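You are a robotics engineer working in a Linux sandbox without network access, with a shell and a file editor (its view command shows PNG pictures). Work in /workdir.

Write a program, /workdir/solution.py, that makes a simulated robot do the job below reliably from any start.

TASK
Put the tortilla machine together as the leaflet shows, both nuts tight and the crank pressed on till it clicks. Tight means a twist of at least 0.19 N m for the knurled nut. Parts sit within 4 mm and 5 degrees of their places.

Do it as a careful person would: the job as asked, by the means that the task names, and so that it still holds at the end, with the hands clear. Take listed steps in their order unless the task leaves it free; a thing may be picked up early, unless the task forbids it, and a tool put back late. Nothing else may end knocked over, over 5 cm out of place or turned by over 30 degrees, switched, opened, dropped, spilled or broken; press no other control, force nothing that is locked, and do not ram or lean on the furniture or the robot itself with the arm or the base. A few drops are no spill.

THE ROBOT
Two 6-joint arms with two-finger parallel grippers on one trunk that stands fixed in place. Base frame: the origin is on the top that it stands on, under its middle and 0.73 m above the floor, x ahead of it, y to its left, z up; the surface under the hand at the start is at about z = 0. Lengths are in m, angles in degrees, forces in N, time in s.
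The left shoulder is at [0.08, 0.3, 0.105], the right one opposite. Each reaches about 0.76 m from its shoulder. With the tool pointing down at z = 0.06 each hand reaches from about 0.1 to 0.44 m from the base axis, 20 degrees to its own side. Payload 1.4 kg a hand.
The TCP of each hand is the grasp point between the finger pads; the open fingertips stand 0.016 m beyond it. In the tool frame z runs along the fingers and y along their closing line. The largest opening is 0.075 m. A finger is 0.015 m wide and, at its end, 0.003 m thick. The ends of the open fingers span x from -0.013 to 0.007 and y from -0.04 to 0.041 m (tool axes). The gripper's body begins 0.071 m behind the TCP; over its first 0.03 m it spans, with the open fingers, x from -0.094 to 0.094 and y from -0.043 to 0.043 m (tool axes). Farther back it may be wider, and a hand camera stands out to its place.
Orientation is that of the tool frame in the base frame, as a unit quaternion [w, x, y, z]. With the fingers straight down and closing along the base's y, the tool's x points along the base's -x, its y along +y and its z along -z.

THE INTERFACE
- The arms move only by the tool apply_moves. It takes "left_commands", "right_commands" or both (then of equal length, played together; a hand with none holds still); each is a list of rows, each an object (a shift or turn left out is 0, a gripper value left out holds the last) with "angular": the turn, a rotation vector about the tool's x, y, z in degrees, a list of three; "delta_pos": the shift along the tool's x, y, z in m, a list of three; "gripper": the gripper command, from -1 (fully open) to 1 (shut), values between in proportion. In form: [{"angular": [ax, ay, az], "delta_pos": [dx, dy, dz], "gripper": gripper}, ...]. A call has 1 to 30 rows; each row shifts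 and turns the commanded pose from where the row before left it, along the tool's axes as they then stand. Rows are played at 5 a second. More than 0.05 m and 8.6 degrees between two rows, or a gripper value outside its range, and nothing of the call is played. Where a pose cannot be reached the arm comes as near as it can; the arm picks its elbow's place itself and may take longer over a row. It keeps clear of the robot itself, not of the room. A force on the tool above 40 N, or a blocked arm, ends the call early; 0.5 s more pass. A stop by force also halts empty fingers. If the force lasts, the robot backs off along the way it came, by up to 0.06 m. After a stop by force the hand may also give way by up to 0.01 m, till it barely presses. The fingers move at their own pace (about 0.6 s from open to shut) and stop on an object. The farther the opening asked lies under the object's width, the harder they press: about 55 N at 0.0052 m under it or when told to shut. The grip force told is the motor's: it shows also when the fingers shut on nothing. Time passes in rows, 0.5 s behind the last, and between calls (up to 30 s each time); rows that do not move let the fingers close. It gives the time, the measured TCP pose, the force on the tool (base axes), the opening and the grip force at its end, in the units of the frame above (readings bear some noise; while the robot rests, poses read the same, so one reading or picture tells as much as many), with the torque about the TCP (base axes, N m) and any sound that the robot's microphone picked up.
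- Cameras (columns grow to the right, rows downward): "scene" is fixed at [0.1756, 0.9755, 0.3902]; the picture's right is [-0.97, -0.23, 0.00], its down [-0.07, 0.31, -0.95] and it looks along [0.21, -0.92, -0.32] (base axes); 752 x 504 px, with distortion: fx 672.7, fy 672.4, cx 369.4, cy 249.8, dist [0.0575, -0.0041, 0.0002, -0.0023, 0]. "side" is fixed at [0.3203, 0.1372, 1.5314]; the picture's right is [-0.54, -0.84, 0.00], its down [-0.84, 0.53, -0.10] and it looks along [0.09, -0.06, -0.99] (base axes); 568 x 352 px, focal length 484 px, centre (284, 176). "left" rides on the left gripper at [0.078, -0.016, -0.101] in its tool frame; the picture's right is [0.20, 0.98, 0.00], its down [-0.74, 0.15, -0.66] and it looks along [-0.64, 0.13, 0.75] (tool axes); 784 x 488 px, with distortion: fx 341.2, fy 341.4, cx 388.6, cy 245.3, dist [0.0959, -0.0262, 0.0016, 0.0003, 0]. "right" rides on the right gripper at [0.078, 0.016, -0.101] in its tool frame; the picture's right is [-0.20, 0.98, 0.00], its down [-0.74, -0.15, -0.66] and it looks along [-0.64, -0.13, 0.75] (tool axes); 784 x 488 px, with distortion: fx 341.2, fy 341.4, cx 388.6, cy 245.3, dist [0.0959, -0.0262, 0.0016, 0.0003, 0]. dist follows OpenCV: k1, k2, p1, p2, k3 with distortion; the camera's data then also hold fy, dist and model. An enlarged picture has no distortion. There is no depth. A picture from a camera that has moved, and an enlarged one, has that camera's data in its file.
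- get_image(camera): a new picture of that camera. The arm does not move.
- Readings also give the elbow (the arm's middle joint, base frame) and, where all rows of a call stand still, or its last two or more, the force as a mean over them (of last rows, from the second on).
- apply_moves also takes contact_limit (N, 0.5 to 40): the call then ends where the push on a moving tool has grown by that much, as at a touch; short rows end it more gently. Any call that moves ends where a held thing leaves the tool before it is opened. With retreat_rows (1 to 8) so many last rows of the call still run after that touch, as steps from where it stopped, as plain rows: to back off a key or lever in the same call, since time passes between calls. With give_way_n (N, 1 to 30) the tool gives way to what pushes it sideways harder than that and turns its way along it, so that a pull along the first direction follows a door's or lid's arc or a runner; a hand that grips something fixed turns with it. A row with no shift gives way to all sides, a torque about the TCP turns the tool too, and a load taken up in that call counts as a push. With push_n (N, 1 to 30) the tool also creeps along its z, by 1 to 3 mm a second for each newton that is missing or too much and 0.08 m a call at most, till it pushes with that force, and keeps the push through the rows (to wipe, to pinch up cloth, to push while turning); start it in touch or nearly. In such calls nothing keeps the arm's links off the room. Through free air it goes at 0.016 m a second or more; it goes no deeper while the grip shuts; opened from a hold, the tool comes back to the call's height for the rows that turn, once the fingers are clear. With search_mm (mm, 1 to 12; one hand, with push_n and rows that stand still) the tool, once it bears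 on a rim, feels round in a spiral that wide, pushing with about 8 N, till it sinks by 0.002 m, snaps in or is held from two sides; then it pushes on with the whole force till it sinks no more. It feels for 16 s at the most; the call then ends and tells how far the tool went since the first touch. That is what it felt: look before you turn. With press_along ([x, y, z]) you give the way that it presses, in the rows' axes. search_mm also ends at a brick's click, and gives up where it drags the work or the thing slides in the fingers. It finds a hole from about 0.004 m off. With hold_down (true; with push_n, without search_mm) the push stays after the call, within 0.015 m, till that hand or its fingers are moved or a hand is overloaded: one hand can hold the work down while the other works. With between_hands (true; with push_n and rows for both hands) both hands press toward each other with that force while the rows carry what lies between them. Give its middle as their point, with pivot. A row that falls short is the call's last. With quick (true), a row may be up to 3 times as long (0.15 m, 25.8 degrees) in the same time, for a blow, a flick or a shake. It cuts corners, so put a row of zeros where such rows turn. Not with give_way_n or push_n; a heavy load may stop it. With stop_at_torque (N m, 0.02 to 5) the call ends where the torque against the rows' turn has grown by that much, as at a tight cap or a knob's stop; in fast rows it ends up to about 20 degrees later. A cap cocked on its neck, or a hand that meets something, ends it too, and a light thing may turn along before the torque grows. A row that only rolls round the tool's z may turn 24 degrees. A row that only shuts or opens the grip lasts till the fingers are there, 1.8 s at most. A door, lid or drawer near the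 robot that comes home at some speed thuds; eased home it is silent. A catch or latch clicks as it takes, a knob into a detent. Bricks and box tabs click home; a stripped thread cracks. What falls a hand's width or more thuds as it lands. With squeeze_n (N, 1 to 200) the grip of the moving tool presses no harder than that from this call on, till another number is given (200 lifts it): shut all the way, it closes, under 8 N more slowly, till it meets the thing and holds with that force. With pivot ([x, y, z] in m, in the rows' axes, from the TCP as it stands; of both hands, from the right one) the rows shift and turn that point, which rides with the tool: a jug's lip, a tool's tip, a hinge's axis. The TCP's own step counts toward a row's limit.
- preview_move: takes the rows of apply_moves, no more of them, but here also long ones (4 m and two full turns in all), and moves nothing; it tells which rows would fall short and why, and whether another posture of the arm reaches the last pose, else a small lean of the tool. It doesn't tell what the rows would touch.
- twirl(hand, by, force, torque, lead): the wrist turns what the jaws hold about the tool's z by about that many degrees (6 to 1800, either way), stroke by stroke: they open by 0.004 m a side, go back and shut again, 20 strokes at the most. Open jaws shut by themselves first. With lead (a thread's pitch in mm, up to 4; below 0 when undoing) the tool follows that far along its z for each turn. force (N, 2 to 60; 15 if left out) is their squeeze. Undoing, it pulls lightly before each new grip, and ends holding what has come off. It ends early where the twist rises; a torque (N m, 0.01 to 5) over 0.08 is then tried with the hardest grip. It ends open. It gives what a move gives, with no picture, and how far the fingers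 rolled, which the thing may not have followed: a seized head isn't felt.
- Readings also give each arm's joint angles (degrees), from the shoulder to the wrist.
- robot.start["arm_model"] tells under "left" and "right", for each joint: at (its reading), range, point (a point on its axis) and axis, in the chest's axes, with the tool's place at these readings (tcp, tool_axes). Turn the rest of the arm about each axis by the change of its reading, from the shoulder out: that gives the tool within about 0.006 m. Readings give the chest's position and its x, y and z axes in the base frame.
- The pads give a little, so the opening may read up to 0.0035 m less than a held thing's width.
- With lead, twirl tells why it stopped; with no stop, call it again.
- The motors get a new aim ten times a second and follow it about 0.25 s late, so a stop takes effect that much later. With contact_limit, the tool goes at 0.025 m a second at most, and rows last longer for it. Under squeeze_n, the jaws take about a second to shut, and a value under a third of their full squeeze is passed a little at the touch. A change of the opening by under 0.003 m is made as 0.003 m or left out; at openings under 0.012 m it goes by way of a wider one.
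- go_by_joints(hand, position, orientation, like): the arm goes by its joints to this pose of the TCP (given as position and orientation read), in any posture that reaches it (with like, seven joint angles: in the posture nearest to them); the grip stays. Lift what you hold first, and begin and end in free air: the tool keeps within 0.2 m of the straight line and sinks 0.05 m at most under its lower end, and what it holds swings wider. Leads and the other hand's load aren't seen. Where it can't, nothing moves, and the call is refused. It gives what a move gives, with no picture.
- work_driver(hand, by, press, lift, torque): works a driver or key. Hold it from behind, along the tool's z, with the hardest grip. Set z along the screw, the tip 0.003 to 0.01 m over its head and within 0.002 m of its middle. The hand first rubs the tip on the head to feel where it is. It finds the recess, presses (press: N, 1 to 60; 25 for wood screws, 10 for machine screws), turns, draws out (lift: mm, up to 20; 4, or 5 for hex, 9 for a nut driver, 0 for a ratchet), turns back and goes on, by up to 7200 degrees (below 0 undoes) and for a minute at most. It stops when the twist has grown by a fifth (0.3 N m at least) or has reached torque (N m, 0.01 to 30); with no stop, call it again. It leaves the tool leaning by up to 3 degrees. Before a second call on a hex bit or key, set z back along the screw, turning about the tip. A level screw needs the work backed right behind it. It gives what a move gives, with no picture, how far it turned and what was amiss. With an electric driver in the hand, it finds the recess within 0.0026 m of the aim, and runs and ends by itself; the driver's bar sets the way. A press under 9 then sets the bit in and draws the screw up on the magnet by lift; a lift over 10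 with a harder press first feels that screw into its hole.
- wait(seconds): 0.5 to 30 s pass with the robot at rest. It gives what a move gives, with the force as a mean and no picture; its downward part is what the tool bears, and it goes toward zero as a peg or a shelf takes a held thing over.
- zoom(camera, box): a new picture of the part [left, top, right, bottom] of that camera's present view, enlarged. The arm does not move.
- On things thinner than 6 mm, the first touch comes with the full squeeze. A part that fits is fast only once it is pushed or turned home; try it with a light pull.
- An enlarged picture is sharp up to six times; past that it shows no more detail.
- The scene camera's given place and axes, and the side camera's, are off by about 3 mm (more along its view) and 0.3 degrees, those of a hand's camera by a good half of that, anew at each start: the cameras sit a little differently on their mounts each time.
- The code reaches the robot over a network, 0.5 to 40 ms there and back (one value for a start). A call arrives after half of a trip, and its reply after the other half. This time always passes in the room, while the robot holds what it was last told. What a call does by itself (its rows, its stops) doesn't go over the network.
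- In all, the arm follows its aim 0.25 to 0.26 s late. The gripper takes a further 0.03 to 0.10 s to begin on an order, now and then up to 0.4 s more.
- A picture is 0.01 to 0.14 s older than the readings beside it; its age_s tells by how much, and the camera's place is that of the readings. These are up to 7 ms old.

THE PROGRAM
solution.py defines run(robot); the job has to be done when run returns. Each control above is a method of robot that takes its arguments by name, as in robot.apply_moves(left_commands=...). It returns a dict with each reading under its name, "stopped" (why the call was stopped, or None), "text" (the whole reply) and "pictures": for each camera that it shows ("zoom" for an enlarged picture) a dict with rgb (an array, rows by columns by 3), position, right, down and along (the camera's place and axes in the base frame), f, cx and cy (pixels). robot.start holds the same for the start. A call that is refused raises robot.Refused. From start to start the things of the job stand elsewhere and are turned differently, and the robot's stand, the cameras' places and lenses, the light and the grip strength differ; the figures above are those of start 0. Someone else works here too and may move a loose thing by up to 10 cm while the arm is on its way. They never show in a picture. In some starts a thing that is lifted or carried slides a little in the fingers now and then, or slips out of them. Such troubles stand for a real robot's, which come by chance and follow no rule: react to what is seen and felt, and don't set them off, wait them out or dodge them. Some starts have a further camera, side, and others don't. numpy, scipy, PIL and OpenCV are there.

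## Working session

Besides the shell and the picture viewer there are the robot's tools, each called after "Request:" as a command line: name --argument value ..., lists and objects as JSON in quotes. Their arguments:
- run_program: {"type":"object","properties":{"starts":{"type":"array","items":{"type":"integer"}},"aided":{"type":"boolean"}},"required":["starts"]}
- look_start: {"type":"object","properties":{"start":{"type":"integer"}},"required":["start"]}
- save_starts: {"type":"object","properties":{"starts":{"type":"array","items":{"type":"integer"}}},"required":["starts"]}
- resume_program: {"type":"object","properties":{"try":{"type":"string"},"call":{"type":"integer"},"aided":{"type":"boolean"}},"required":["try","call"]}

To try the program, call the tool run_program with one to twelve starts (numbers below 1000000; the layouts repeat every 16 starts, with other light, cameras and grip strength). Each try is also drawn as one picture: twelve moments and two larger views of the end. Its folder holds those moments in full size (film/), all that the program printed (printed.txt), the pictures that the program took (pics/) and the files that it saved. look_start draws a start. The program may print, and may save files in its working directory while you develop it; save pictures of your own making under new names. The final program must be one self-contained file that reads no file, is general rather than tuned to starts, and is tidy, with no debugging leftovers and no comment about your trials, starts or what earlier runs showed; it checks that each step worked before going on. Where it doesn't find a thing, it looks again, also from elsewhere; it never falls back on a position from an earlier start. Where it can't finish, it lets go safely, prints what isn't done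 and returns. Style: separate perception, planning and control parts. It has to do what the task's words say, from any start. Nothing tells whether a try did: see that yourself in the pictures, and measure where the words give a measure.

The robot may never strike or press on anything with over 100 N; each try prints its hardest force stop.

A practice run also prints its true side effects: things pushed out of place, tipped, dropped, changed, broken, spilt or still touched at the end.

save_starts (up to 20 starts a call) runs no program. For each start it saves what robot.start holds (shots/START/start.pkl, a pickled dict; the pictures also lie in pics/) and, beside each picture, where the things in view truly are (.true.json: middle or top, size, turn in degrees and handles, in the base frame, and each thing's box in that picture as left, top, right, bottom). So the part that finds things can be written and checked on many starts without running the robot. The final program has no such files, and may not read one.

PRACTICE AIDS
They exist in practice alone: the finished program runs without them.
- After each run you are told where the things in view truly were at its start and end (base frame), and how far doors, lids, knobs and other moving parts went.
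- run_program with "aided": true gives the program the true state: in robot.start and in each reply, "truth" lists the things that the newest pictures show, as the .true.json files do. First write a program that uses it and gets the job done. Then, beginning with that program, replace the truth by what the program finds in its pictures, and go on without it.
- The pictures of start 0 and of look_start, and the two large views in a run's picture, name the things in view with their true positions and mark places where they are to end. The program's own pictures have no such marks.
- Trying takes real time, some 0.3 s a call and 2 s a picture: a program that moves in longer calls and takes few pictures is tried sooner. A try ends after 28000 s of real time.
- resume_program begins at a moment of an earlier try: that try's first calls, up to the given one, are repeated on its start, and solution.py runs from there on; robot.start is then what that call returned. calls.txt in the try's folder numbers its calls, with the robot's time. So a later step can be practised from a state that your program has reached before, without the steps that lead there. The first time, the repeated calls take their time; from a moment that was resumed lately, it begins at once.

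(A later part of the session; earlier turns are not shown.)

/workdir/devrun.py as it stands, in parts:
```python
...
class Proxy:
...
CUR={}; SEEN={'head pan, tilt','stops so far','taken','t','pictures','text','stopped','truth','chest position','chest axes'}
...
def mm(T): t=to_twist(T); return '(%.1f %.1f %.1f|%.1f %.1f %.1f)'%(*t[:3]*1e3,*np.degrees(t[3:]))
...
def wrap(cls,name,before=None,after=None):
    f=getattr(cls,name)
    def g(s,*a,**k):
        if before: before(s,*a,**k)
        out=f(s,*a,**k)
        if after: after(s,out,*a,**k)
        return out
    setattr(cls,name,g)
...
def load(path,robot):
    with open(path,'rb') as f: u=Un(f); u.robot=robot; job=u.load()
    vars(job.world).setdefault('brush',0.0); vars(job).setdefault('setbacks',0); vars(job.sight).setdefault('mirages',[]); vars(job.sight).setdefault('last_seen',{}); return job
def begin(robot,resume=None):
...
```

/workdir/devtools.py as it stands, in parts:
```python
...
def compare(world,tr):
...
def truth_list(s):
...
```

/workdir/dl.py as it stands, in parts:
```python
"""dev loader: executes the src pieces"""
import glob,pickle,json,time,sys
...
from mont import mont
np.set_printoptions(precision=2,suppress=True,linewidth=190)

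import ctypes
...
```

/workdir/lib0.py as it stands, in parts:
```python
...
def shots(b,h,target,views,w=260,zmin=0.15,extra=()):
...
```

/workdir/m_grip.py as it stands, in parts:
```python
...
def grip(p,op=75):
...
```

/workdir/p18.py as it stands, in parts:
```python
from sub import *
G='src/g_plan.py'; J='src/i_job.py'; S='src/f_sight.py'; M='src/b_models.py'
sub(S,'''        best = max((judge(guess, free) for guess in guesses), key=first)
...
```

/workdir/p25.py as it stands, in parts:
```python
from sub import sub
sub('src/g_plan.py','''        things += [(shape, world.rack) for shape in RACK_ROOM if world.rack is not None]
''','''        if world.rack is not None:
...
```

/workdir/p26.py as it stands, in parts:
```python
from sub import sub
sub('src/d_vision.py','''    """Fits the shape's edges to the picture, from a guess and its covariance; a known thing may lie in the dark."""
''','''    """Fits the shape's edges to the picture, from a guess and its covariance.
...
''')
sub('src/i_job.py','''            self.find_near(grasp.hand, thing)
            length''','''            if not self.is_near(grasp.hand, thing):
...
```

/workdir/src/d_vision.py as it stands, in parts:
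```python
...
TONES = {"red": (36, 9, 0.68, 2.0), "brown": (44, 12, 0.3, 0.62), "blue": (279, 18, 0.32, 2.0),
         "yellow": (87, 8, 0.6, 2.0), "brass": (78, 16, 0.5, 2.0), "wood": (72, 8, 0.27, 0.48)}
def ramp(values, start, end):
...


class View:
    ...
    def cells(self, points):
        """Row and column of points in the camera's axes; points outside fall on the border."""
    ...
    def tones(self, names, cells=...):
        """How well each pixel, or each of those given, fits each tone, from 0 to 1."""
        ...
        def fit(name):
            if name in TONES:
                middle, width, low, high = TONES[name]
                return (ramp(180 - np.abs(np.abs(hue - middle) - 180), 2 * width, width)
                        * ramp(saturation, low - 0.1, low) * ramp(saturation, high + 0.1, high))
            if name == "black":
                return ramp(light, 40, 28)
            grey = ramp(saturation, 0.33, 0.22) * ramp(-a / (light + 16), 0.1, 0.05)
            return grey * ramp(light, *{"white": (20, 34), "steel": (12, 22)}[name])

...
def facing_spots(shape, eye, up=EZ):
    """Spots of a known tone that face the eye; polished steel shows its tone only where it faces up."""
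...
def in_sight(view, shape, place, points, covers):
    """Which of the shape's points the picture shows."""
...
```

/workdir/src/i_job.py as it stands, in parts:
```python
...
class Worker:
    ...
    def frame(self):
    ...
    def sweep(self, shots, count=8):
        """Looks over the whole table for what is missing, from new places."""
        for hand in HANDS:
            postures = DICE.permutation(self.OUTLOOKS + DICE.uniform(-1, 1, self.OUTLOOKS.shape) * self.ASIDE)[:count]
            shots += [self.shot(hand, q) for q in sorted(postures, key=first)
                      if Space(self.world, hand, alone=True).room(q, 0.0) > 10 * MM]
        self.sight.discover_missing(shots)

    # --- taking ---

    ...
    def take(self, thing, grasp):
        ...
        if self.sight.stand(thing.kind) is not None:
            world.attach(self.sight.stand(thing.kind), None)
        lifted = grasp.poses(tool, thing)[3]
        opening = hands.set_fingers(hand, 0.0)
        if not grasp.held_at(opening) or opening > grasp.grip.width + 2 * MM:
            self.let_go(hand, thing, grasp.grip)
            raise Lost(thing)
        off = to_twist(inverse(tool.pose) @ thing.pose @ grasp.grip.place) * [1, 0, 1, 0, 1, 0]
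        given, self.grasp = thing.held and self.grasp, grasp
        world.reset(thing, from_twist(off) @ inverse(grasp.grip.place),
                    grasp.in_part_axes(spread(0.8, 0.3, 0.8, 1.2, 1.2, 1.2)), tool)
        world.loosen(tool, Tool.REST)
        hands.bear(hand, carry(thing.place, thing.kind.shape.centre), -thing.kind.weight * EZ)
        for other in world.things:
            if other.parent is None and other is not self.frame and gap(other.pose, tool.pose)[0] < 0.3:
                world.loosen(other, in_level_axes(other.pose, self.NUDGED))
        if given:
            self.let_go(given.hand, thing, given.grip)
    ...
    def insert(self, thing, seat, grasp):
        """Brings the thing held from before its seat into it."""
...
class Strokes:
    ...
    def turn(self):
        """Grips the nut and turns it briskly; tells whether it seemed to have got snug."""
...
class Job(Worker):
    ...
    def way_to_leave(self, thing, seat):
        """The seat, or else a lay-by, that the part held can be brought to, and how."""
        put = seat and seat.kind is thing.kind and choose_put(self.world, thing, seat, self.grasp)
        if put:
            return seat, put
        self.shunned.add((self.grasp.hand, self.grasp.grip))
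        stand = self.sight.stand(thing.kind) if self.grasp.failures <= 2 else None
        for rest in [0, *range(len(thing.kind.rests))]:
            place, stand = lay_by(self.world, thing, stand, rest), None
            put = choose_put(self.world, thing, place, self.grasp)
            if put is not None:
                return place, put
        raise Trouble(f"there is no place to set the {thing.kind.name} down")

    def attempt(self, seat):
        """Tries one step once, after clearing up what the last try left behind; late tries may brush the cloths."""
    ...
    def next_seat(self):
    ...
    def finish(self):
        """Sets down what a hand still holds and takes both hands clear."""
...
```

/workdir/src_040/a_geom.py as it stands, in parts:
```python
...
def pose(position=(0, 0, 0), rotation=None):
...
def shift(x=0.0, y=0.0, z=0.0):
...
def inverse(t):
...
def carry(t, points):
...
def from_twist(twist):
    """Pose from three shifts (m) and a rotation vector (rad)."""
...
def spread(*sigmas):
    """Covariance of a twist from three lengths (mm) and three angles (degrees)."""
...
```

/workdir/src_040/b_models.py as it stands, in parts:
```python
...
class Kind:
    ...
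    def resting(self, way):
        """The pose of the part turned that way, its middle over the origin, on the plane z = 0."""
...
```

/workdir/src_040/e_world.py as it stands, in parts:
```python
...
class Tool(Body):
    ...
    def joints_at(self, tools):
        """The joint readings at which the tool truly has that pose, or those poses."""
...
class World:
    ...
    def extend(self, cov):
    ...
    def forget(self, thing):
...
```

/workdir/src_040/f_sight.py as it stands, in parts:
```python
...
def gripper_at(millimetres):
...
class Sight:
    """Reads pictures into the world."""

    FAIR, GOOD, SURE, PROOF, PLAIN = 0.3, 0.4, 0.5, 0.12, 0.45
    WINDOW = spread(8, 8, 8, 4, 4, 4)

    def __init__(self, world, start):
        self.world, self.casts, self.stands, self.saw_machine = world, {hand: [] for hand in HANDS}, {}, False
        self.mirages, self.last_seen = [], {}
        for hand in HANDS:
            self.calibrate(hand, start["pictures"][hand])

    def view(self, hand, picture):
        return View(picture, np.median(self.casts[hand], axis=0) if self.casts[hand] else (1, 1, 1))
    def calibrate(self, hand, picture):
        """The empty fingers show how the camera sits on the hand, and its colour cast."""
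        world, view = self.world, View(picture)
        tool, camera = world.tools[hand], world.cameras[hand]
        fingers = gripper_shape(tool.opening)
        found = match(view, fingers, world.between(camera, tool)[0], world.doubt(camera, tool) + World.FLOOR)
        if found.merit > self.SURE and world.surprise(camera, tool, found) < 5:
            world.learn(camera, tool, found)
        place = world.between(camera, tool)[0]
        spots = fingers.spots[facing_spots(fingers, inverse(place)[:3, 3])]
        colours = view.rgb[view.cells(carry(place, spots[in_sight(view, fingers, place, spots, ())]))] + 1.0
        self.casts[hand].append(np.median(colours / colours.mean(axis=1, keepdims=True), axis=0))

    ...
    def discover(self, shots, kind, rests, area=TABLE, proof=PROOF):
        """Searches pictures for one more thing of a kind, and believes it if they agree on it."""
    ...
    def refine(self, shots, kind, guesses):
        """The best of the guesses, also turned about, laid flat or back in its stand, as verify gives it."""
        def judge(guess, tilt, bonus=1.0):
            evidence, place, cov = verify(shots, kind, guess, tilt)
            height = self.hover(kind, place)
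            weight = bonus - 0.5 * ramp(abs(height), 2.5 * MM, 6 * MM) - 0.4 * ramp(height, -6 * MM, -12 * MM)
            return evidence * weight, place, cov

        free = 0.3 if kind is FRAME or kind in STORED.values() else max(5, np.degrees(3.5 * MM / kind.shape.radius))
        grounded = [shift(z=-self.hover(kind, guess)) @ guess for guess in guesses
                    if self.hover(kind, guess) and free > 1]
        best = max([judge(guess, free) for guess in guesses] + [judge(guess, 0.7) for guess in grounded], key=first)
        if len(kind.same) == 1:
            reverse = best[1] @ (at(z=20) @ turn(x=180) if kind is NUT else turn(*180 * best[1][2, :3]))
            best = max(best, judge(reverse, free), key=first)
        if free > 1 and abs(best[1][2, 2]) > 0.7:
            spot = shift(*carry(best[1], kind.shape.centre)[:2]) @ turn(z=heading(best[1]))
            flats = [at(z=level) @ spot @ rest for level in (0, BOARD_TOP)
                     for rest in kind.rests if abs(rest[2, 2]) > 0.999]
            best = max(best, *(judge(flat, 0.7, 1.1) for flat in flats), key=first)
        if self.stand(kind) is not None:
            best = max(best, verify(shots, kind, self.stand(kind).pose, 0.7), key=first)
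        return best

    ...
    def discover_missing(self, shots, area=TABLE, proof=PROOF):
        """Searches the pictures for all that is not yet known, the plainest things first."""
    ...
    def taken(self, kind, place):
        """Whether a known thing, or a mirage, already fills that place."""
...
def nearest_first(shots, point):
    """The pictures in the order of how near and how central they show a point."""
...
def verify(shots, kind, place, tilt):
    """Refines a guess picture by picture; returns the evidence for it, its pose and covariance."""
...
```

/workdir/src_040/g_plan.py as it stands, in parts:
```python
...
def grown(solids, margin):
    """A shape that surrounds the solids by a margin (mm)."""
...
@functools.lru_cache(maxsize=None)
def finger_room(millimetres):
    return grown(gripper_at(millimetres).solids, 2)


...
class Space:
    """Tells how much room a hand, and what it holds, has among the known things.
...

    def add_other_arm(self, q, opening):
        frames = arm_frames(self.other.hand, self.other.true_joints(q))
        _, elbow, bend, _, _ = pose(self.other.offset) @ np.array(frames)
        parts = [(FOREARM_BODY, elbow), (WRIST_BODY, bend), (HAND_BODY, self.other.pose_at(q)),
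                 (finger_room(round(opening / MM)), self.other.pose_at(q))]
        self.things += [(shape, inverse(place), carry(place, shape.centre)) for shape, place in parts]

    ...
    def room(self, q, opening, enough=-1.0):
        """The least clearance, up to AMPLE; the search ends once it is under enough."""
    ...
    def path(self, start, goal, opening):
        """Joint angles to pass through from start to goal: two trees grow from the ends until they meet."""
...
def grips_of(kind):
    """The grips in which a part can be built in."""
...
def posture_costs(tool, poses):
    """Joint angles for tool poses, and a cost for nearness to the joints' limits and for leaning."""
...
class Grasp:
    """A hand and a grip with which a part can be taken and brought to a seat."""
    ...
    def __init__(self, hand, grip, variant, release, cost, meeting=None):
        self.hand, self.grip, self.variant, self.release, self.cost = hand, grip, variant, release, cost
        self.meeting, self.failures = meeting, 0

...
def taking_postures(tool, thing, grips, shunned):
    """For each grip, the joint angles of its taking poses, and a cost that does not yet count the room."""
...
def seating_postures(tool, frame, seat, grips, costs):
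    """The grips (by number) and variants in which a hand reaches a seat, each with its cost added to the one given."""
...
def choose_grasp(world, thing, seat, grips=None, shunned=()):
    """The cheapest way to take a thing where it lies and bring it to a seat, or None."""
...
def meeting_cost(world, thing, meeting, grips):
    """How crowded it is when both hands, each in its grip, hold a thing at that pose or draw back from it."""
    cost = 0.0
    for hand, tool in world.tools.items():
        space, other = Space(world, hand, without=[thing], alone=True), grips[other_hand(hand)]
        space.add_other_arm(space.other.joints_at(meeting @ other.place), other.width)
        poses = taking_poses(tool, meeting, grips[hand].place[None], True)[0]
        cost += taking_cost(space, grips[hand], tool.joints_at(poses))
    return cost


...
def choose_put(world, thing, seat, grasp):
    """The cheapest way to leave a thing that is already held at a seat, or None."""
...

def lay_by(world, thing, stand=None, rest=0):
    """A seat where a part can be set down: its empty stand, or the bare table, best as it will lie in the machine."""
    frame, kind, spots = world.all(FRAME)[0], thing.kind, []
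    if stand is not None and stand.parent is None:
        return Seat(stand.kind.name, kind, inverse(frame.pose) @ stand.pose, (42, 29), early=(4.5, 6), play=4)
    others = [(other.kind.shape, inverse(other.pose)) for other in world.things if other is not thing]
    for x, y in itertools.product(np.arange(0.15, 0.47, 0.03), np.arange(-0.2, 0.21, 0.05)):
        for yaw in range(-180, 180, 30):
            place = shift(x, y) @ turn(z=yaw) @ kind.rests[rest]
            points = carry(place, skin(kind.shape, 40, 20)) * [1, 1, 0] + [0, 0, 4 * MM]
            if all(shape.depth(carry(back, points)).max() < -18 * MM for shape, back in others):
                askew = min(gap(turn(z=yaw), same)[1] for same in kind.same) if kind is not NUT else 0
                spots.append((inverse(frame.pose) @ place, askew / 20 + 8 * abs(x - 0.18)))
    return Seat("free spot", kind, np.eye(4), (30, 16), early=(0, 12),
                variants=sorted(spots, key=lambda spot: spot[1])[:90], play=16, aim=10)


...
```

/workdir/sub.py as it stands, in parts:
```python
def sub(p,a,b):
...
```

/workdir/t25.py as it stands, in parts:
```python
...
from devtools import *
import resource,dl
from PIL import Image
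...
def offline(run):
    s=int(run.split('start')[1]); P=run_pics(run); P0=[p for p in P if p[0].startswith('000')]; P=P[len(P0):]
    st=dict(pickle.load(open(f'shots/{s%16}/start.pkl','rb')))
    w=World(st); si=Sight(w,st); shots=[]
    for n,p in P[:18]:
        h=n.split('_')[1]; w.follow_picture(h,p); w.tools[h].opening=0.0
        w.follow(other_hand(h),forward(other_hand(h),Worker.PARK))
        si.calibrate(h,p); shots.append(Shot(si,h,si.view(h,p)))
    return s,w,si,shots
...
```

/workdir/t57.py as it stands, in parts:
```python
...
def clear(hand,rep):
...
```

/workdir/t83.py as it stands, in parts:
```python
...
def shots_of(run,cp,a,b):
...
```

```bash
cd /workdir && sed -i "s#st=dict(pickle.load(open(f'shots/{s%16}/start.pkl','rb')))#st=dict(pickle.load(open(f'shots/{s if os.path.exists(f\"shots/{s}\") else s%16}/start.pkl','rb')))#; s#^import resource,dl#import resource,dl,os#" t25.py && cat > t85.py <<'E'
from t25 import *
import devrun
from multiprocessing import Pool
EV=[]
devrun.wrap(Sight,'refine',None,lambda s,out,sh,kind,g:EV.append('%s %.2f'%(kind.name[:4] if kind not in(WHITE,BLUE) else kind.name[:4]+'*',out[0])))
def one(run):
    EV.clear(); t0=time.process_time(); s,w,si,shots=offline(run); S=shots[1:9]+shots[10:]
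    si.discover_missing(S); c=compare(w,truth_list(s%16))
    return '%s %.0fs %s | %s'%(run,time.process_time()-t0,', '.join(EV),'; '.join(x for x in c.split('; ') if '!!!' in x or 'MISS' in x))
if __name__=='__main__':
    with Pool(4) as p:
        for l in p.imap(one,sys.argv[1:]): print(l,flush=True)
E
nproc; python t85.py 047_start367 047_start385 047_start319 047_start332; ls runs/047_start367/pics/*.json | sort | head -30 | xargs -n1 basename | tr '\n' ' '
```

```text
2
047_start367 68s fram 0.25, slid 2.18, blue 1.12, hopp 1.69, gear 1.98, whit 1.53, lid 0.59, bear 1.81, bear 1.83, nut 2.30, nut -0.57, nut -0.39, cran 1.36 | nut [-90  42   2] 1 !!!
047_start385 57s fram 0.41, slid 2.34, blue 1.57, hopp 1.49, gear 2.52, whit 1.80, lid 0.96, bear 2.67, bear 1.95, nut 2.99, nut 2.58, cran 1.61 | 
047_start319 66s fram 0.55, slid 2.08, blue 1.24, hopp 1.96, gear 2.38, whit 1.76, lid 0.74, bear 2.01, bear 2.04, nut 2.77, nut -0.70, nut -0.02, cran 1.49 | nut [-91  45   5] 0 !!!
047_start332 58s fram 1.43, slid 1.98, blue 1.13, hopp 1.54, gear 0.92, whit 1.05, lid 0.89, bear 2.75, bear 2.52, nut 3.27, nut 1.97, cran 0.99 | 
000_left.json 000_right.json 000_scene.json 000_side.json 005_left.json 008_left.json 010_left.json 012_left.json 015_left.json 017_left.json 019_left.json 022_left.json 024_left.json 026_right.json 029_right.json 031_right.json 033_right.json 036_right.json 038_right.json 040_right.json 043_right.json 045_right.json 048_left.json 050_left.json 053_left.json 055_left.json 057_left.json 060_left.json 062_left.json 065_left.json 
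```

```bash
cd /workdir && cat > t86.py <<'E'
from t25 import *
import devrun
for run in sys.argv[1:]:
    s,w,si,shots=offline(run); S=shots[1:9]+shots[10:]; G=[]
    r=Sight.refine
    def refine(self,sh,kind,g):
        G.extend(g); return r(self,sh,kind,g)
    Sight.refine=refine
    t=si.discover(S,FRAME,FRAME.rests,proof=-9); Sight.refine=r
    if t: w.forget(t)
    print(run,[('%.2f'%verify(S,FRAME,g,0.3)[0],devrun.mm(g)) for g in G])
    ev,T,_=max((verify(S,FRAME,g,0.3) for g in G),key=first)
    m=dl.match
    def match2(*a,**k):
        f=m(*a,**k); print('   merit %.2f sup %.2f tint %.2f clut %.2f len %.0f reach %d'%(f.merit,f.support,f.tint,f.clutter,f.length,f.reach)); return f
    dl.match=match2
    ev2,T2,_=verify(S,FRAME,T,0.3); dl.match=m
    print(' second %.2f'%ev2,devrun.mm(T2))
E
python t86.py 047_start367 047_start385
```

```text
047_start367 [('0.23', '(311.6 -12.2 4.0|0.0 0.0 7.3)'), ('0.15', '(340.0 -32.3 4.0|0.0 0.0 0.0)'), ('-1.92', '(319.2 2.3 4.0|-0.0 -0.0 -176.3)'), ('-1.93', '(329.2 -37.7 4.0|-0.0 -0.0 -176.3)')]
   merit 0.43 sup 0.56 tint 0.54 clut 0.00 len 2832 reach 56
   merit 0.58 sup 0.58 tint 0.85 clut 0.00 len 3094 reach 51
   merit 0.40 sup 0.57 tint 0.49 clut 0.00 len 2084 reach 53
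   merit 0.56 sup 0.56 tint 0.81 clut 0.00 len 2103 reach 52
   merit 0.39 sup 0.49 tint 0.57 clut 0.00 len 795 reach 42
   merit 0.53 sup 0.53 tint 0.76 clut 0.00 len 429 reach 40
   merit 0.44 sup 0.60 tint 0.53 clut 0.00 len 2792 reach 56
 second 0.14 (325.4 -18.9 3.0|-0.3 0.0 0.4)
047_start385 [('0.37', '(320.0 27.7 4.0|0.0 0.0 0.0)'), ('-1.70', '(310.8 52.3 4.0|0.0 0.0 176.3)'), ('0.20', '(286.9 58.1 4.0|0.0 0.0 -14.7)'), ('-1.17', '(330.8 22.3 4.0|0.0 0.0 176.3)')]
   merit 0.66 sup 0.66 tint 0.95 clut 0.00 len 3209 reach 56
   merit 0.31 sup 0.53 tint 0.39 clut 0.00 len 1771 reach 47
   merit 0.67 sup 0.67 tint 0.88 clut 0.00 len 2448 reach 56
   merit 0.49 sup 0.55 tint 0.66 clut 0.00 len 1071 reach 45
   merit 0.37 sup 0.56 tint 0.47 clut 0.00 len 2830 reach 47
   merit 0.58 sup 0.58 tint 0.88 clut 0.00 len 3023 reach 56
   merit 0.46 sup 0.53 tint 0.64 clut 0.00 len 507 reach 40
 second 0.39 (323.4 27.4 3.0|-0.3 -0.1 -1.4)
```

```bash
cd /workdir && cat > t87.py <<'E'
from t25 import *
runs=sorted(glob.glob('runs/04[07]_start*')+glob.glob('runs/034_start*'))
for r in runs:
    fs=[f for f in sorted(glob.glob(r+'/pics/*.png'),key=lambda f:int(os.path.basename(f).split('_')[0]))][:22]
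    out=[]
    for h in HANDS:
        ims=[cv2.imread(f) for f in fs if h in f][:10]
        g=[np.percentile(i.mean(axis=2)[::4,::4],[50,75,90]) for i in ims]
        out.append('%s first %s med %s'%(h[0],g[0].round().astype(int),np.median(g,axis=0).round().astype(int)))
    print(r[5:],' | '.join(out))
E
python t87.py
```

```text
034_start118 l first [ 88 136 172] med [ 93 129 168] | r first [100 128 143] med [ 98 126 146]
034_start119 l first [ 99 138 199] med [110 154 201] | r first [109 139 193] med [121 159 201]
034_start120 l first [101 138 201] med [102 142 196] | r first [ 90 114 137] med [ 94 119 141]
034_start121 l first [ 83 115 165] med [ 82 119 154] | r first [ 98 122 139] med [ 92 120 136]
034_start122 l first [ 84 114 162] med [ 89 121 163] | r first [ 92 120 137] med [ 86 112 130]
034_start123 l first [ 76 103 143] med [ 91 119 170] | r first [114 140 150] med [107 127 145]
034_start124 l first [ 74 101 121] med [ 77 111 138] | r first [ 65 100 116] med [ 67  92 108]
034_start125 l first [ 81 106 158] med [ 85 117 161] | r first [ 88 110 127] med [ 96 121 135]
034_start126 l first [ 79 116 168] med [ 86 116 161] | r first [ 80 106 118] med [ 79  99 118]
040_start127 l first [ 96 143 189] med [ 99 137 190] | r first [108 139 168] med [111 140 168]
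040_start128 l first [111 156 199] med [116 149 200] | r first [ 93 117 132] med [ 98 132 155]
040_start129 l first [ 77 111 171] med [ 89 129 171] | r first [110 134 157] med [102 135 157]
040_start130 l first [108 140 159] med [101 131 173] | r first [100 126 147] med [ 90 119 140]
040_start131 l first [ 79 104 148] med [ 90 119 154] | r first [ 72 104 118] med [ 75  98 109]
040_start132 l first [ 89 122 179] med [101 133 177] | r first [ 87 112 145] med [ 87 115 144]
040_start133 l first [ 84 117 171] med [ 91 131 181] | r first [ 81 102 141] med [ 89 116 147]
040_start134 l first [101 142 194] med [106 139 186] | r first [ 99 129 144] med [100 129 150]
040_start135 l first [ 81 119 170] med [ 96 136 180] | r first [ 90 117 158] med [ 99 124 158]
047_start128 l first [111 156 199] med [116 149 200] | r first [ 93 117 132] med [ 97 132 156]
047_start308 l first [ 91 137 191] med [112 148 192] | r first [106 143 156] med [104 126 143]
047_start319 l first [132 185 235] med [120 163 222] | r first [ 86 120 141] med [ 95 128 159]
047_start332 l first [ 91 120 141] med [ 97 135 159] | r first [ 74 103 141] med [ 86 114 151]
047_start336 l first [ 90 123 179] med [ 99 134 183] | r first [119 149 182] med [117 149 174]
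047_start356 l first [123 185 220] med [117 156 207] | r first [ 96 137 156] med [ 96 131 155]
047_start357 l first [ 85 118 176] med [ 98 142 184] | r first [ 98 122 141] med [102 123 140]
047_start367 l first [ 82 130 149] med [ 93 126 158] | r first [ 76 101 124] med [ 82 112 125]
047_start385 l first [ 89 122 155] med [101 129 177] | r first [53 79 98] med [58 80 96]
```

```bash
cd /workdir && cat > t88.py <<'E'
from t83 import *
ims=[]
for run in sys.argv[1:]:
    cp=min(int(f.split('/')[-1][:-4]) for f in glob.glob('runs/%s/st/*.pkl'%run))
    job,S=shots_of(run,cp,0,38); w=job.world; si=job.sight; T=job.frame.pose
    print(run,{h:np.median(c,axis=0).round(2) for h,c in si.casts.items()})
    for k,sh in enumerate(nearest_first(S,carry(T,FRAME.shape.centre))[:5]):
        P=inverse(sh.camera)@T; v=sh.view
        sp=facing_spots(FRAME.shape,inverse(P)[:3,3]); sp=sp[in_sight(v,FRAME.shape,P,FRAME.shape.spots[sp],sh.hands)]; sp=sp[FRAME.shape.spot_tones[sp]=='red']
        if len(sp)<10: continue
        c=v.cells(carry(P,FRAME.shape.spots[sp])); L,a,b=v.lab[c].T
        print('  ',sh.hand,'tint %.2f'%v.tones(['red'],c).mean(),'L',np.percentile(L,[20,50,80]).round(),'sat',np.percentile(np.hypot(a,b)/(L+16),[20,50,80]).round(2),'hue',np.percentile(np.degrees(np.arctan2(b,a)),[20,50,80]).round())
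        if k<3: ims.append(cv2.resize(v.rgb[::-1,::-1,::-1],None,fx=.6,fy=.6))
cv2.imwrite('v/a.jpg',np.vstack([np.hstack(ims[i:i+3]) for i in range(0,len(ims)-2,3)]))
E
python t88.py 047_start367 047_start385 047_start332
```

```text
047_start367 {'left': array([1.  , 1.02, 0.97]), 'right': array([1.01, 1.01, 0.97])}
   right tint 0.54 L [10. 15. 22.] sat [0.47 0.67 0.82] hue [32. 34. 39.]
   left tint 0.83 L [18. 23. 26.] sat [0.7  0.79 0.85] hue [34. 35. 37.]
   left tint 0.86 L [18. 24. 27.] sat [0.72 0.85 0.89] hue [34. 35. 37.]
   right tint 0.51 L [13. 18. 25.] sat [0.43 0.64 0.76] hue [32. 34. 40.]
   right tint 0.61 L [ 9. 20. 29.] sat [0.42 0.7  0.83] hue [32. 34. 38.]
047_start385 {'left': array([1.04, 1.01, 0.95]), 'right': array([1.05, 1.  , 0.96])}
   left tint 0.95 L [18. 25. 30.] sat [0.75 0.81 0.88] hue [34. 35. 37.]
   left tint 0.90 L [18. 24. 28.] sat [0.73 0.79 0.85] hue [33. 35. 36.]
   right tint 0.39 L [ 8. 11. 18.] sat [0.5  0.58 0.77] hue [31. 34. 36.]
   left tint 0.69 L [14. 20. 24.] sat [0.56 0.78 0.86] hue [33. 35. 36.]
   right tint 0.48 L [ 6.  8. 14.] sat [0.52 0.62 0.8 ] hue [27. 31. 33.]
047_start332 {'left': array([0.97, 1.03, 1.  ]), 'right': array([1.01, 1.03, 0.96])}
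   left tint 0.99 L [17. 24. 34.] sat [0.77 0.86 0.93] hue [34. 35. 36.]
   left tint 0.96 L [17. 24. 37.] sat [0.77 0.86 0.95] hue [34. 35. 36.]
   left tint 0.85 L [17. 30. 33.] sat [0.7  0.84 0.91] hue [33. 35. 36.]
   left tint 0.94 L [15. 21. 30.] sat [0.74 0.83 0.9 ] hue [34. 36. 37.]
   left tint 0.94 L [19. 26. 35.] sat [0.75 0.85 0.91] hue [34. 35. 36.]
```

View /workdir/v/a.jpg

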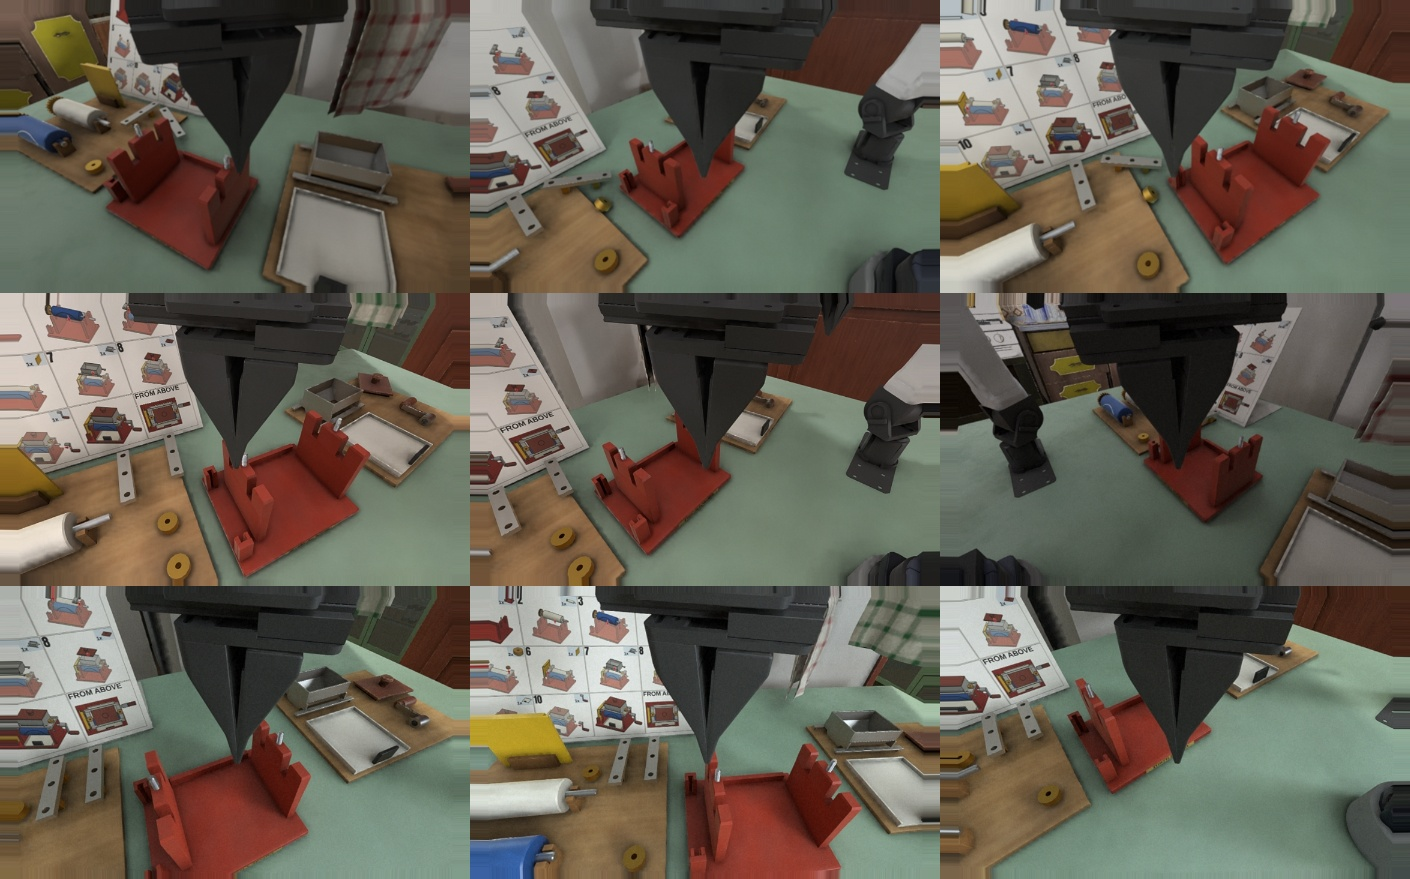

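```bash
cd /workdir && cp -r src src_047 && cat > p27.py <<'E'
from sub import *
sub('src/d_vision.py','''                middle, width, low, high = TONES[name]
                return (ramp(180 - np.abs(np.abs(hue - middle) - 180), 2 * width, width)
                        * ramp(saturation, low - 0.1, low) * ramp(saturation, high + 0.1, high))
''','''                middle, width, low, high = TONES[name]
                if_lit = saturation / (0.7 + 0.3 * ramp(light, 9, 23))
                return (ramp(180 - np.abs(np.abs(hue - middle) - 180), 2 * width, width)
                        * ramp(if_lit, low - 0.1, low) * ramp(if_lit, high + 0.1, high))
''')
sub('src/f_sight.py','''        """The empty fingers show how the camera sits on the hand, and its colour cast."""''',
'''        """The empty fingers show how the camera sits on the hand, and its colour cast; a dim camera is noted too."""''')
sub('src/f_sight.py','''        self.casts[hand].append(np.median(colours / colours.mean(axis=1, keepdims=True), axis=0))''',
'''        dimness = min(1.0, np.percentile(view.rgb.mean(axis=2), 75) / self.BRIGHT)
        self.casts[hand].append(dimness * np.median(colours / colours.mean(axis=1, keepdims=True), axis=0))''')
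sub('src/f_sight.py','''    WINDOW = spread(8, 8, 8, 4, 4, 4)
''','''    WINDOW, BRIGHT = spread(8, 8, 8, 4, 4, 4), 118
''')
sub('src/f_sight.py','''            return evidence * weight, place, cov
''','''            return evidence * (weight if evidence > 0 else 1), place, cov
''')
sub('src/f_sight.py','''        best = max([judge(guess, free) for guess in guesses] + [judge(guess, 0.7) for guess in grounded], key=first)
''','''        trials = [judge(guess, free) for guess in guesses] + [judge(guess, 0.7) for guess in grounded]
        if kind is NUT and max(trials, key=first)[0] < self.PLAIN:
            middle = pose(carry(guesses[0], kind.shape.centre))
            trials += [judge(middle @ turn(z=yaw) @ turn(x=55) @ pose(-kind.shape.centre), free)
                       for yaw in range(0, 360, 40)]
        if max(trials, key=first)[0] < 2 * self.PLAIN:
            trials += [judge(place, free) for _, place, _ in sorted(trials, key=first)[-3:]]
        best = max(trials, key=first)
''')
E
python p27.py && cat dl.py && cat > t85.py <<'E'
from t25 import *
import devrun
from multiprocessing import Pool
EV=[]
devrun.wrap(Sight,'refine',None,lambda s,out,sh,kind,g:EV.append('%s %.2f'%(kind.name[:4],out[0])))
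def one(run):
    EV.clear(); t0=time.process_time(); s,w,si,shots=offline(run); S=shots[1:9]+shots[10:]
    si.discover_missing(S); c=compare(w,truth_list(s%16)); EV.append('|| ABSENT')
    for k in (NUT,CRANK,LID): si.discover(S,k,k.rests,proof=9)
    return '%s %.0fs %s | %s'%(run,time.process_time()-t0,', '.join(EV),'; '.join(x for x in c.split('; ') if '!!!' in x or 'MISS' in x))
if __name__=='__main__':
    with Pool(2) as p:
        for l in p.imap(one,sys.argv[1:]): print(l,flush=True)
E
(python t85.py 047_start367 047_start385 047_start319 047_start332 047_start356 047_start128 040_start127 034_start124 034_start126 040_start131 030_start107 033_start111 > o85.txt 2>&1 &) ; sleep 5
```

```text
"""dev loader: executes the src pieces"""
import glob,pickle,json,time,sys
for f in sorted(glob.glob('/workdir/'+__import__('os').environ.get('SRC','src')+'/*.py')): exec(compile(open(f).read(),f,'exec'))
from mont import mont
np.set_printoptions(precision=2,suppress=True,linewidth=190)

import ctypes
def one_thread():
        lib=ctypes.CDLL(p)
        for n in ('scipy_openblas_set_num_threads64_','scipy_openblas_set_num_threads','openblas_set_num_threads','openblas_set_num_threads64_'):
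            if hasattr(lib,n): getattr(lib,n)(1)
one_thread()
```

```bash
cd /workdir && cat > t89.py <<'E'
from replay import *
class R: start=None; Refused=Exception
job=load('runs/047_start385/st/275.pkl',Proxy(R)); w=job.world; nut=w.load('left'); seat=job.next_seat()
print('nut',mm(nut.pose),'hold',mm(inverse(nut.place)),'grip',mm(job.grasp.grip.place),'meet',mm(job.grasp.meeting))
print('tool z in nut',inverse(nut.place)[:3,2],'q',w.tools['left'].q)
grips=grips_of(NUT); tool=w.tools['right']; sp=Space(w,'right',without=[nut])
J,c=taking_postures(tool,nut,grips,()); print(len(grips),np.isfinite(c).sum())
opts=sorted(seating_postures(tool,job.frame,seat,grips,c),key=first); ks=list(dict.fromkeys(o[2] for o in opts)); print(len(opts),len(ks))
rows=[]
for k in ks:
    g=grips[k]; rows.append((min(sp.room(q,g.width+Grasp.SPARE) for q in J[k]),sp.room(J[k][0],g.width),k))
for a,b,k in sorted(rows,reverse=True)[:8]: print('%.1f %.1f'%(a*1e3,b*1e3),mm(grips[k].place),'%.1f'%c[k],[round(sp.room(q,grips[k].width+Grasp.SPARE)*1e3,1) for q in J[k]])
for rest in range(5):
    s=lay_by(w,nut,None,rest); hold=inverse(nut.place); t=w.tools['left']
    cs=[posture_costs(t,np.array([s.pose(job.frame,v,h) for h in (0,s.stops[0])])@hold)[1].max() for v,_ in s.variants]
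    print(rest,len(s.variants),np.isfinite(cs).sum(),choose_put(w,nut,s,job.grasp))
E
python t89.py; python crop.py 047_start385 264:200,100,600,420:o 272:o 275:o; cat o85.txt
```

```text
nut (241.5 -4.2 226.0|-5.0 101.6 -106.3) hold (-8.4 -5.0 -0.8|-13.9 49.6 27.4) grip (-7.5 -4.3 0.1|-13.1 48.8 28.1) meet (240.4 -6.9 230.5|-5.4 101.4 -106.7)
tool z in nut [0.67 0.39 0.63] q [ 37.15  -3.78 100.27  45.02  38.16   3.24]
1080 125
730 108
0.4 1.1 (2.2 -5.0 19.2|-140.3 91.1 24.7) 2.3 [np.float64(0.4), np.float64(4.2), 12.0, np.float64(0.4)]
0.3 -0.3 (2.8 -6.4 18.1|-134.0 87.0 35.9) 1.9 [np.float64(0.3), np.float64(1.9), 12.0, np.float64(0.3)]
-0.1 0.1 (1.5 -3.5 20.0|-146.0 94.8 12.8) 2.9 [np.float64(-0.1), np.float64(6.6), 12.0, np.float64(-0.1)]
-1.2 -1.9 (3.4 -7.6 16.8|-127.2 82.6 46.3) 1.6 [np.float64(-1.2), np.float64(-0.3), 12.0, np.float64(-1.2)]
-1.3 -0.6 (2.2 -3.1 20.0|-155.9 79.4 13.6) 3.1 [np.float64(-1.3), np.float64(4.7), 12.0, np.float64(-1.3)]
-1.6 -1.3 (3.2 -4.4 19.2|-150.5 76.7 26.5) 2.6 [np.float64(-1.6), np.float64(2.9), 12.0, np.float64(-1.6)]
-2.1 -2.3 (0.7 -1.6 20.6|-88.5 -136.3 -15.6) 2.3 [np.float64(-2.1), np.float64(6.9), 12.0, np.float64(-2.1)]
-2.6 -2.9 (3.8 -8.5 15.2|-119.8 77.8 55.9) 1.3 [np.float64(-2.6), np.float64(-2.4), 12.0, np.float64(-2.6)]
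0 90 0 None
1 90 0 None
2 90 0 None
3 90 0 None
4 90 26 None
```

View /workdir/v/a.jpg

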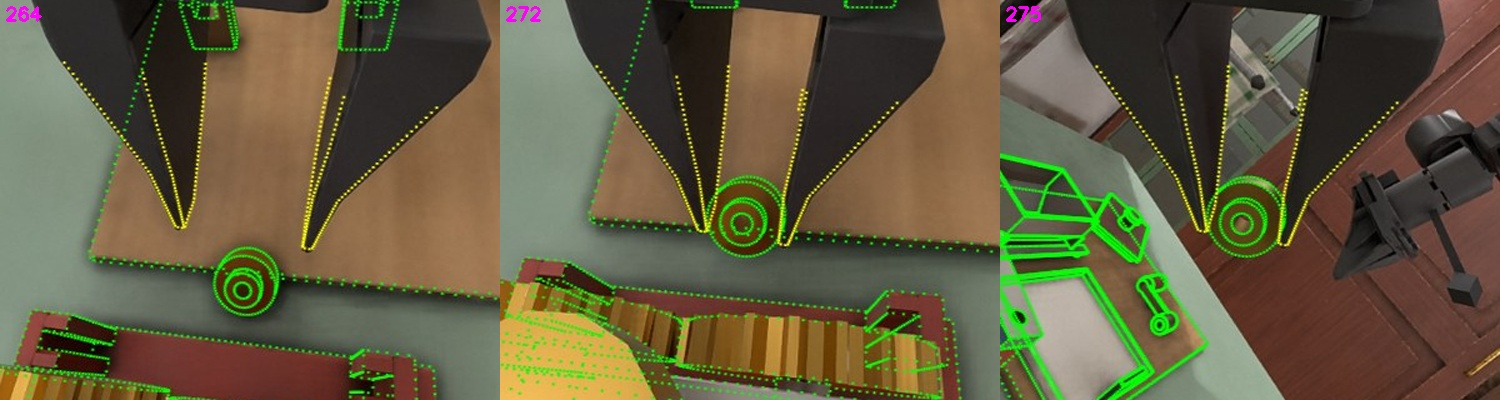

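```bash
cd /workdir && cat > p28.py <<'E'
from sub import *
g='src/g_plan.py'; j='src/i_job.py'
sub(g,'''def finger_room(millimetres):
    return grown(gripper_at(millimetres).solids, 2)''','''def finger_room(millimetres, margin):
    return grown(gripper_at(millimetres).solids, margin)''')
sub(g,'''    def add_other_arm(self, q, opening):''','''    def add_other_arm(self, q, opening, margin=0.5):''')
sub(g,'''finger_room(round(opening / MM)), self''','''finger_room(round(opening / MM), margin), self''')
sub(g,'''        space.add_other_arm(space.other.joints_at(meeting @ other.place), other.width)''',
'''        space.add_other_arm(space.other.joints_at(meeting @ other.place), other.width, margin=2)''')
sub(g,'''        self.meeting, self.failures = meeting, 0''','''        self.meeting, self.failures, self.attitude = meeting, 0, np.eye(4)''')
sub(g,'''def lay_by(world, thing, stand=None, rest=0):''','''def lay_by(world, thing, stand=None, rest=None):''')
sub(g,'''            place = shift(x, y) @ turn(z=yaw) @ kind.rests[rest]''','''            place = shift(x, y) @ turn(z=yaw) @ (kind.rests[0] if rest is None else rest)''')
sub(j,'''        given, self.grasp = thing.held and self.grasp, grasp
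''','''        given, self.grasp, grasp.attitude = thing.held and self.grasp, grasp, pose(rotation=thing.pose[:3, :3])
''')
sub(j,'''        """The seat, or else a lay-by, that the part held can be brought to, and how."""''',
'''        """The seat, or else a lay-by, that the part held can be brought to, if need be tilted as it was taken."""''')
sub(j,'''        for rest in [0, *range(len(thing.kind.rests))]:''','''        for rest in [None, *thing.kind.rests, thing.kind.resting(self.grasp.attitude)]:''')
E
python p28.py && cat > t89.py <<'E'
from replay import *
class R: start=None; Refused=Exception
job=load('runs/047_start385/st/275.pkl',Proxy(R)); w=job.world; nut=w.load('left'); seat=job.next_seat()
g=choose_grasp(w,nut,seat); print(g and (g.cost,mm(g.grip.place)))
job.grasp.attitude=pose(rotation=(job.frame.pose@from_twist(np.r_[0,0,0,np.radians([-125.2,79.7,25.6])]))[:3,:3])
t0=time.time(); place,put=job.way_to_leave(nut,None); print(place.name,put.cost,put.release,mm(place.pose(job.frame,put.variant)),time.time()-t0)
E
python t89.py; cat o85.txt
```

```text
(np.float64(4.786266224609969), '(2.2 -5.0 19.2|-140.3 91.1 24.7)')
free spot 0.13270354385464245 0.0 (180.0 54.3 19.4|84.2 131.0 -41.3) 2.7375757694244385
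```

```bash
cd /workdir; sleep 500; cat o85.txt
```

```text
047_start367 83s fram 0.45, slid 2.14, blue 1.11, hopp 1.77, gear 2.01, whit 1.54, lid 0.61, bear 1.81, bear 1.83, nut 2.30, nut 0.20, cran 1.47, || ABSENT, nut -0.44, cran -0.74, lid -1.51 | 
047_start385 72s fram 0.95, slid 2.43, blue 1.58, hopp 1.64, gear 2.54, whit 1.80, lid 1.37, bear 2.66, bear 1.93, nut 2.98, nut 2.77, cran 1.86, || ABSENT, nut -0.81, cran -0.42, lid -1.10 | 
047_start319 77s fram 0.66, slid 2.11, blue 1.25, hopp 2.04, gear 2.40, whit 1.74, lid 0.71, bear 2.05, bear 2.04, nut 2.77, nut 0.51, cran 1.43, || ABSENT, nut 0.03, cran -0.44, lid -1.56 | 
047_start332 90s fram 1.39, slid 2.00, blue 1.13, hopp 1.56, gear 0.93, whit 1.00, lid 0.96, bear 2.75, bear 2.51, nut 3.30, nut 1.97, cran 1.02, || ABSENT, nut -0.64, cran -0.43, lid -1.30 | 
047_start356 80s fram 0.68, slid 2.37, blue 1.34, hopp 2.32, gear 2.62, whit 1.98, lid 0.92, bear 1.77, bear 1.83, nut 3.25, nut 0.68, cran 1.42, || ABSENT, nut 0.09, cran -0.18, lid -0.91 | 
047_start128 80s fram 1.14, slid 2.51, blue 1.30, hopp 2.26, gear 1.89, whit 1.76, lid 1.90, bear 2.10, bear 1.31, nut 3.30, nut 2.86, cran 1.33, || ABSENT, nut -0.58, cran -0.19, lid -0.31 | 
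040_start127 83s fram 0.75, slid 0.57, blue 1.26, hopp 2.12, gear 2.01, whit 1.66, lid 1.25, bear 1.77, bear 1.87, nut 2.76, nut 0.91, cran 0.73, || ABSENT, nut -0.11, cran -0.52, lid -1.52 | 
034_start124 83s fram 1.47, slid 2.13, blue 1.11, hopp 1.80, gear 0.93, whit 1.01, lid 1.48, bear 2.76, bear 2.68, nut 3.23, nut 1.98, cran 0.55, || ABSENT, nut -1.49, cran -0.59, lid -1.50 | 
034_start126 73s fram 1.10, slid 2.33, blue 1.07, hopp 2.33, gear 2.16, whit 1.82, lid 0.73, bear 1.76, bear 1.41, nut 2.17, nut 2.02, cran 0.46, || ABSENT, nut -0.19, cran -0.47, lid -0.86 | 
040_start131 76s fram 1.30, slid 2.13, blue 1.25, hopp 1.82, gear 1.28, whit 1.21, lid 1.67, bear 2.99, bear 2.43, nut 2.37, nut 2.30, cran 1.64, || ABSENT, nut -0.66, cran -0.38, lid -1.21 | 
030_start107 78s fram 1.53, slid 2.22, blue 1.02, hopp 1.39, gear 0.93, whit 0.94, lid 1.90, bear 2.68, bear 2.49, nut 3.26, nut 1.83, cran 1.53, || ABSENT, nut -1.01, cran -0.50, lid -1.22 | 
033_start111 80s fram 1.10, slid 1.75, blue 1.43, hopp 2.15, gear 2.10, whit 1.75, lid 1.48, bear 2.03, bear 2.12, nut 2.87, nut 1.07, cran 0.58, || ABSENT, nut 0.06, cran -0.04, lid -1.41 | 
```

```bash
cd /workdir && cat > p29.py <<'E'
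from sub import *
j='src/i_job.py'
sub(j,'''        """Looks over the whole table for what is missing, from new places."""''','''        """Looks over the whole table for what is missing, from new places; after setbacks, less proof will do."""''')
sub(j,'''        self.sight.discover_missing(shots)

    # --- taking''','''        self.sight.discover_missing(shots, TABLE, Sight.PROOF * min(1, 3 - self.setbacks))

    # --- taking''')
E
python p29.py && cat sol_mix.py && cat > solution.py <<'E'
import sys; sys.path.insert(0,'/workdir')
from devrun import *
@guarded
def run(robot):
    job=begin(robot,('047_start385',275)); CUR['limit']=1900
    job.grasp.attitude=pose(rotation=(job.frame.pose@from_twist(np.r_[0,0,0,np.radians([-125.2,79.7,25.6])]))[:3,:3])
    seat=job.next_seat()
    while not seat.done and seat.tries<8: job.attempt(seat)
    job.finish()
E
grep -n "^ *27[4-7] " runs/047_start385/calls.txt; grep -c . runs/047_start385/calls.txt; tail -3 runs/047_start385/calls.txt; ls runs | tail -3
```

```text
import sys; sys.path.insert(0,'/workdir')
from devrun import *
@guarded
def run(robot):
    job=begin(robot); CUR['limit']=1900; n=int(os.getcwd().split('start')[-1].split('_')[0])
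    if n>=1600:
        import chaos; chaos.overturn(job,chaos.PLANS[n//1600-1])
    elif n>=1000:
        import chaos; chaos.drops(job)
    else:
        if 800<=n<900:
            import probe; probe.install()
            if n%4==0: Job.PIN_PLAY=0.25*MM
        log('UNDONE',job.carry_out())
274:274 522.3 s apply_moves
275:275 522.3 s get_image
276:276 523.8 s apply_moves
277:277 526.4 s apply_moves
286
284 544.7 s apply_moves
285 550.1 s apply_moves
286 551.3 s apply_moves
047_start367
047_start385
rp
```

Request:
resume_program --try "047_start385" --call 275 --aided true

```text
start 385: the program ran to its end; ended at 851 s after 139 calls; force stops 0; side effects: none; picture: runs/048_start385/film.png
truly, at the start (base frame, m): tortilla machine frame middle [0.325, 0.045, 0.062], turned -90.0 degrees; white roller middle [0.375, 0.353, 0.035], turned -180.0 degrees; blue roller middle [0.295, 0.364, 0.035], turned -180.0 degrees; bearing bar middle [0.44, 0.24, 0.022], turned -90.0 degrees; bearing bar middle [0.454, 0.166, 0.022], turned 86.0 degrees; gear guard middle [0.469, 0.385, 0.058], turned 0.0 degrees; dough hopper middle [0.459, -0.188, 0.034], turned -81.0 degrees; hopper lid middle [0.487, -0.379, 0.025], turned -48.0 degrees; tortilla slide middle [0.332, -0.2, 0.023], turned -81.0 degrees; knurled nut middle [0.345, 0.2, 0.016], turned -90.0 degrees; knurled nut middle [0.289, 0.2, 0.016], turned -90.0 degrees; machine crank middle [0.358, -0.355, 0.018], turned 9.0 degrees; parts board middle [0.38, 0.315, 0.02], turned -90.0 degrees; parts board middle [0.399, -0.265, 0.004], turned -81.0 degrees; tortilla machine leaflet middle [0.625, 0.3, 0.133], turned -90.0 degrees; glass cloth middle [0.665, -0.192, 0.151], its own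 corners [[0.763, -0.255, 0.049], [0.587, -0.117, 0.047], [0.576, -0.129, 0.05], [0.745, -0.27, 0.05]], 13% lying open
truly, at the end (base frame, m): tortilla machine frame middle [0.325, 0.045, 0.062], turned -90.0 degrees; white roller middle [0.349, 0.026, 0.08], turned 180.0 degrees; blue roller middle [0.301, 0.038, 0.08], turned -180.0 degrees; bearing bar middle [0.325, 0.1, 0.1], turned -90.0 degrees; bearing bar middle [0.325, -0.036, 0.099], turned 90.0 degrees; gear guard middle [0.471, 0.386, 0.057], turned 0.0 degrees; dough hopper middle [0.459, -0.188, 0.034], turned -81.0 degrees; hopper lid middle [0.487, -0.379, 0.025], turned -48.0 degrees; tortilla slide middle [0.332, -0.2, 0.023], turned -81.0 degrees; knurled nut middle [0.325, -0.035, 0.12], turned 167.0 degrees; knurled nut middle [0.325, 0.101, 0.12], turned -88.0 degrees; machine crank middle [0.358, -0.355, 0.018], turned 9.0 degrees; parts board middle [0.382, 0.315, 0.02], turned -90.0 degrees; parts board middle [0.399, -0.265, 0.004], turned -81.0 degrees; tortilla machine leaflet middle [0.625, 0.3, 0.133], turned -90.0 degrees; pot cloth middle [0.656, -0.434, 0.222], its own corners [[0.739, -0.352, 0.134], [0.563, -0.482, 0.12], [0.57, -0.512, 0.143], [0.751, -0.377, 0.127]], 14% lying open
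truly, parts that move: second towel arm turns from 0 (shut) to 122 (open) degrees: 77 at the start, 77 to 77 on the way, 77 at the end; lowest towel arm turns from 0 (shut) to 122 (open) degrees: 42 at the start, 42 to 42 on the way, 42 at the end
nut: the nut is not where it was
```

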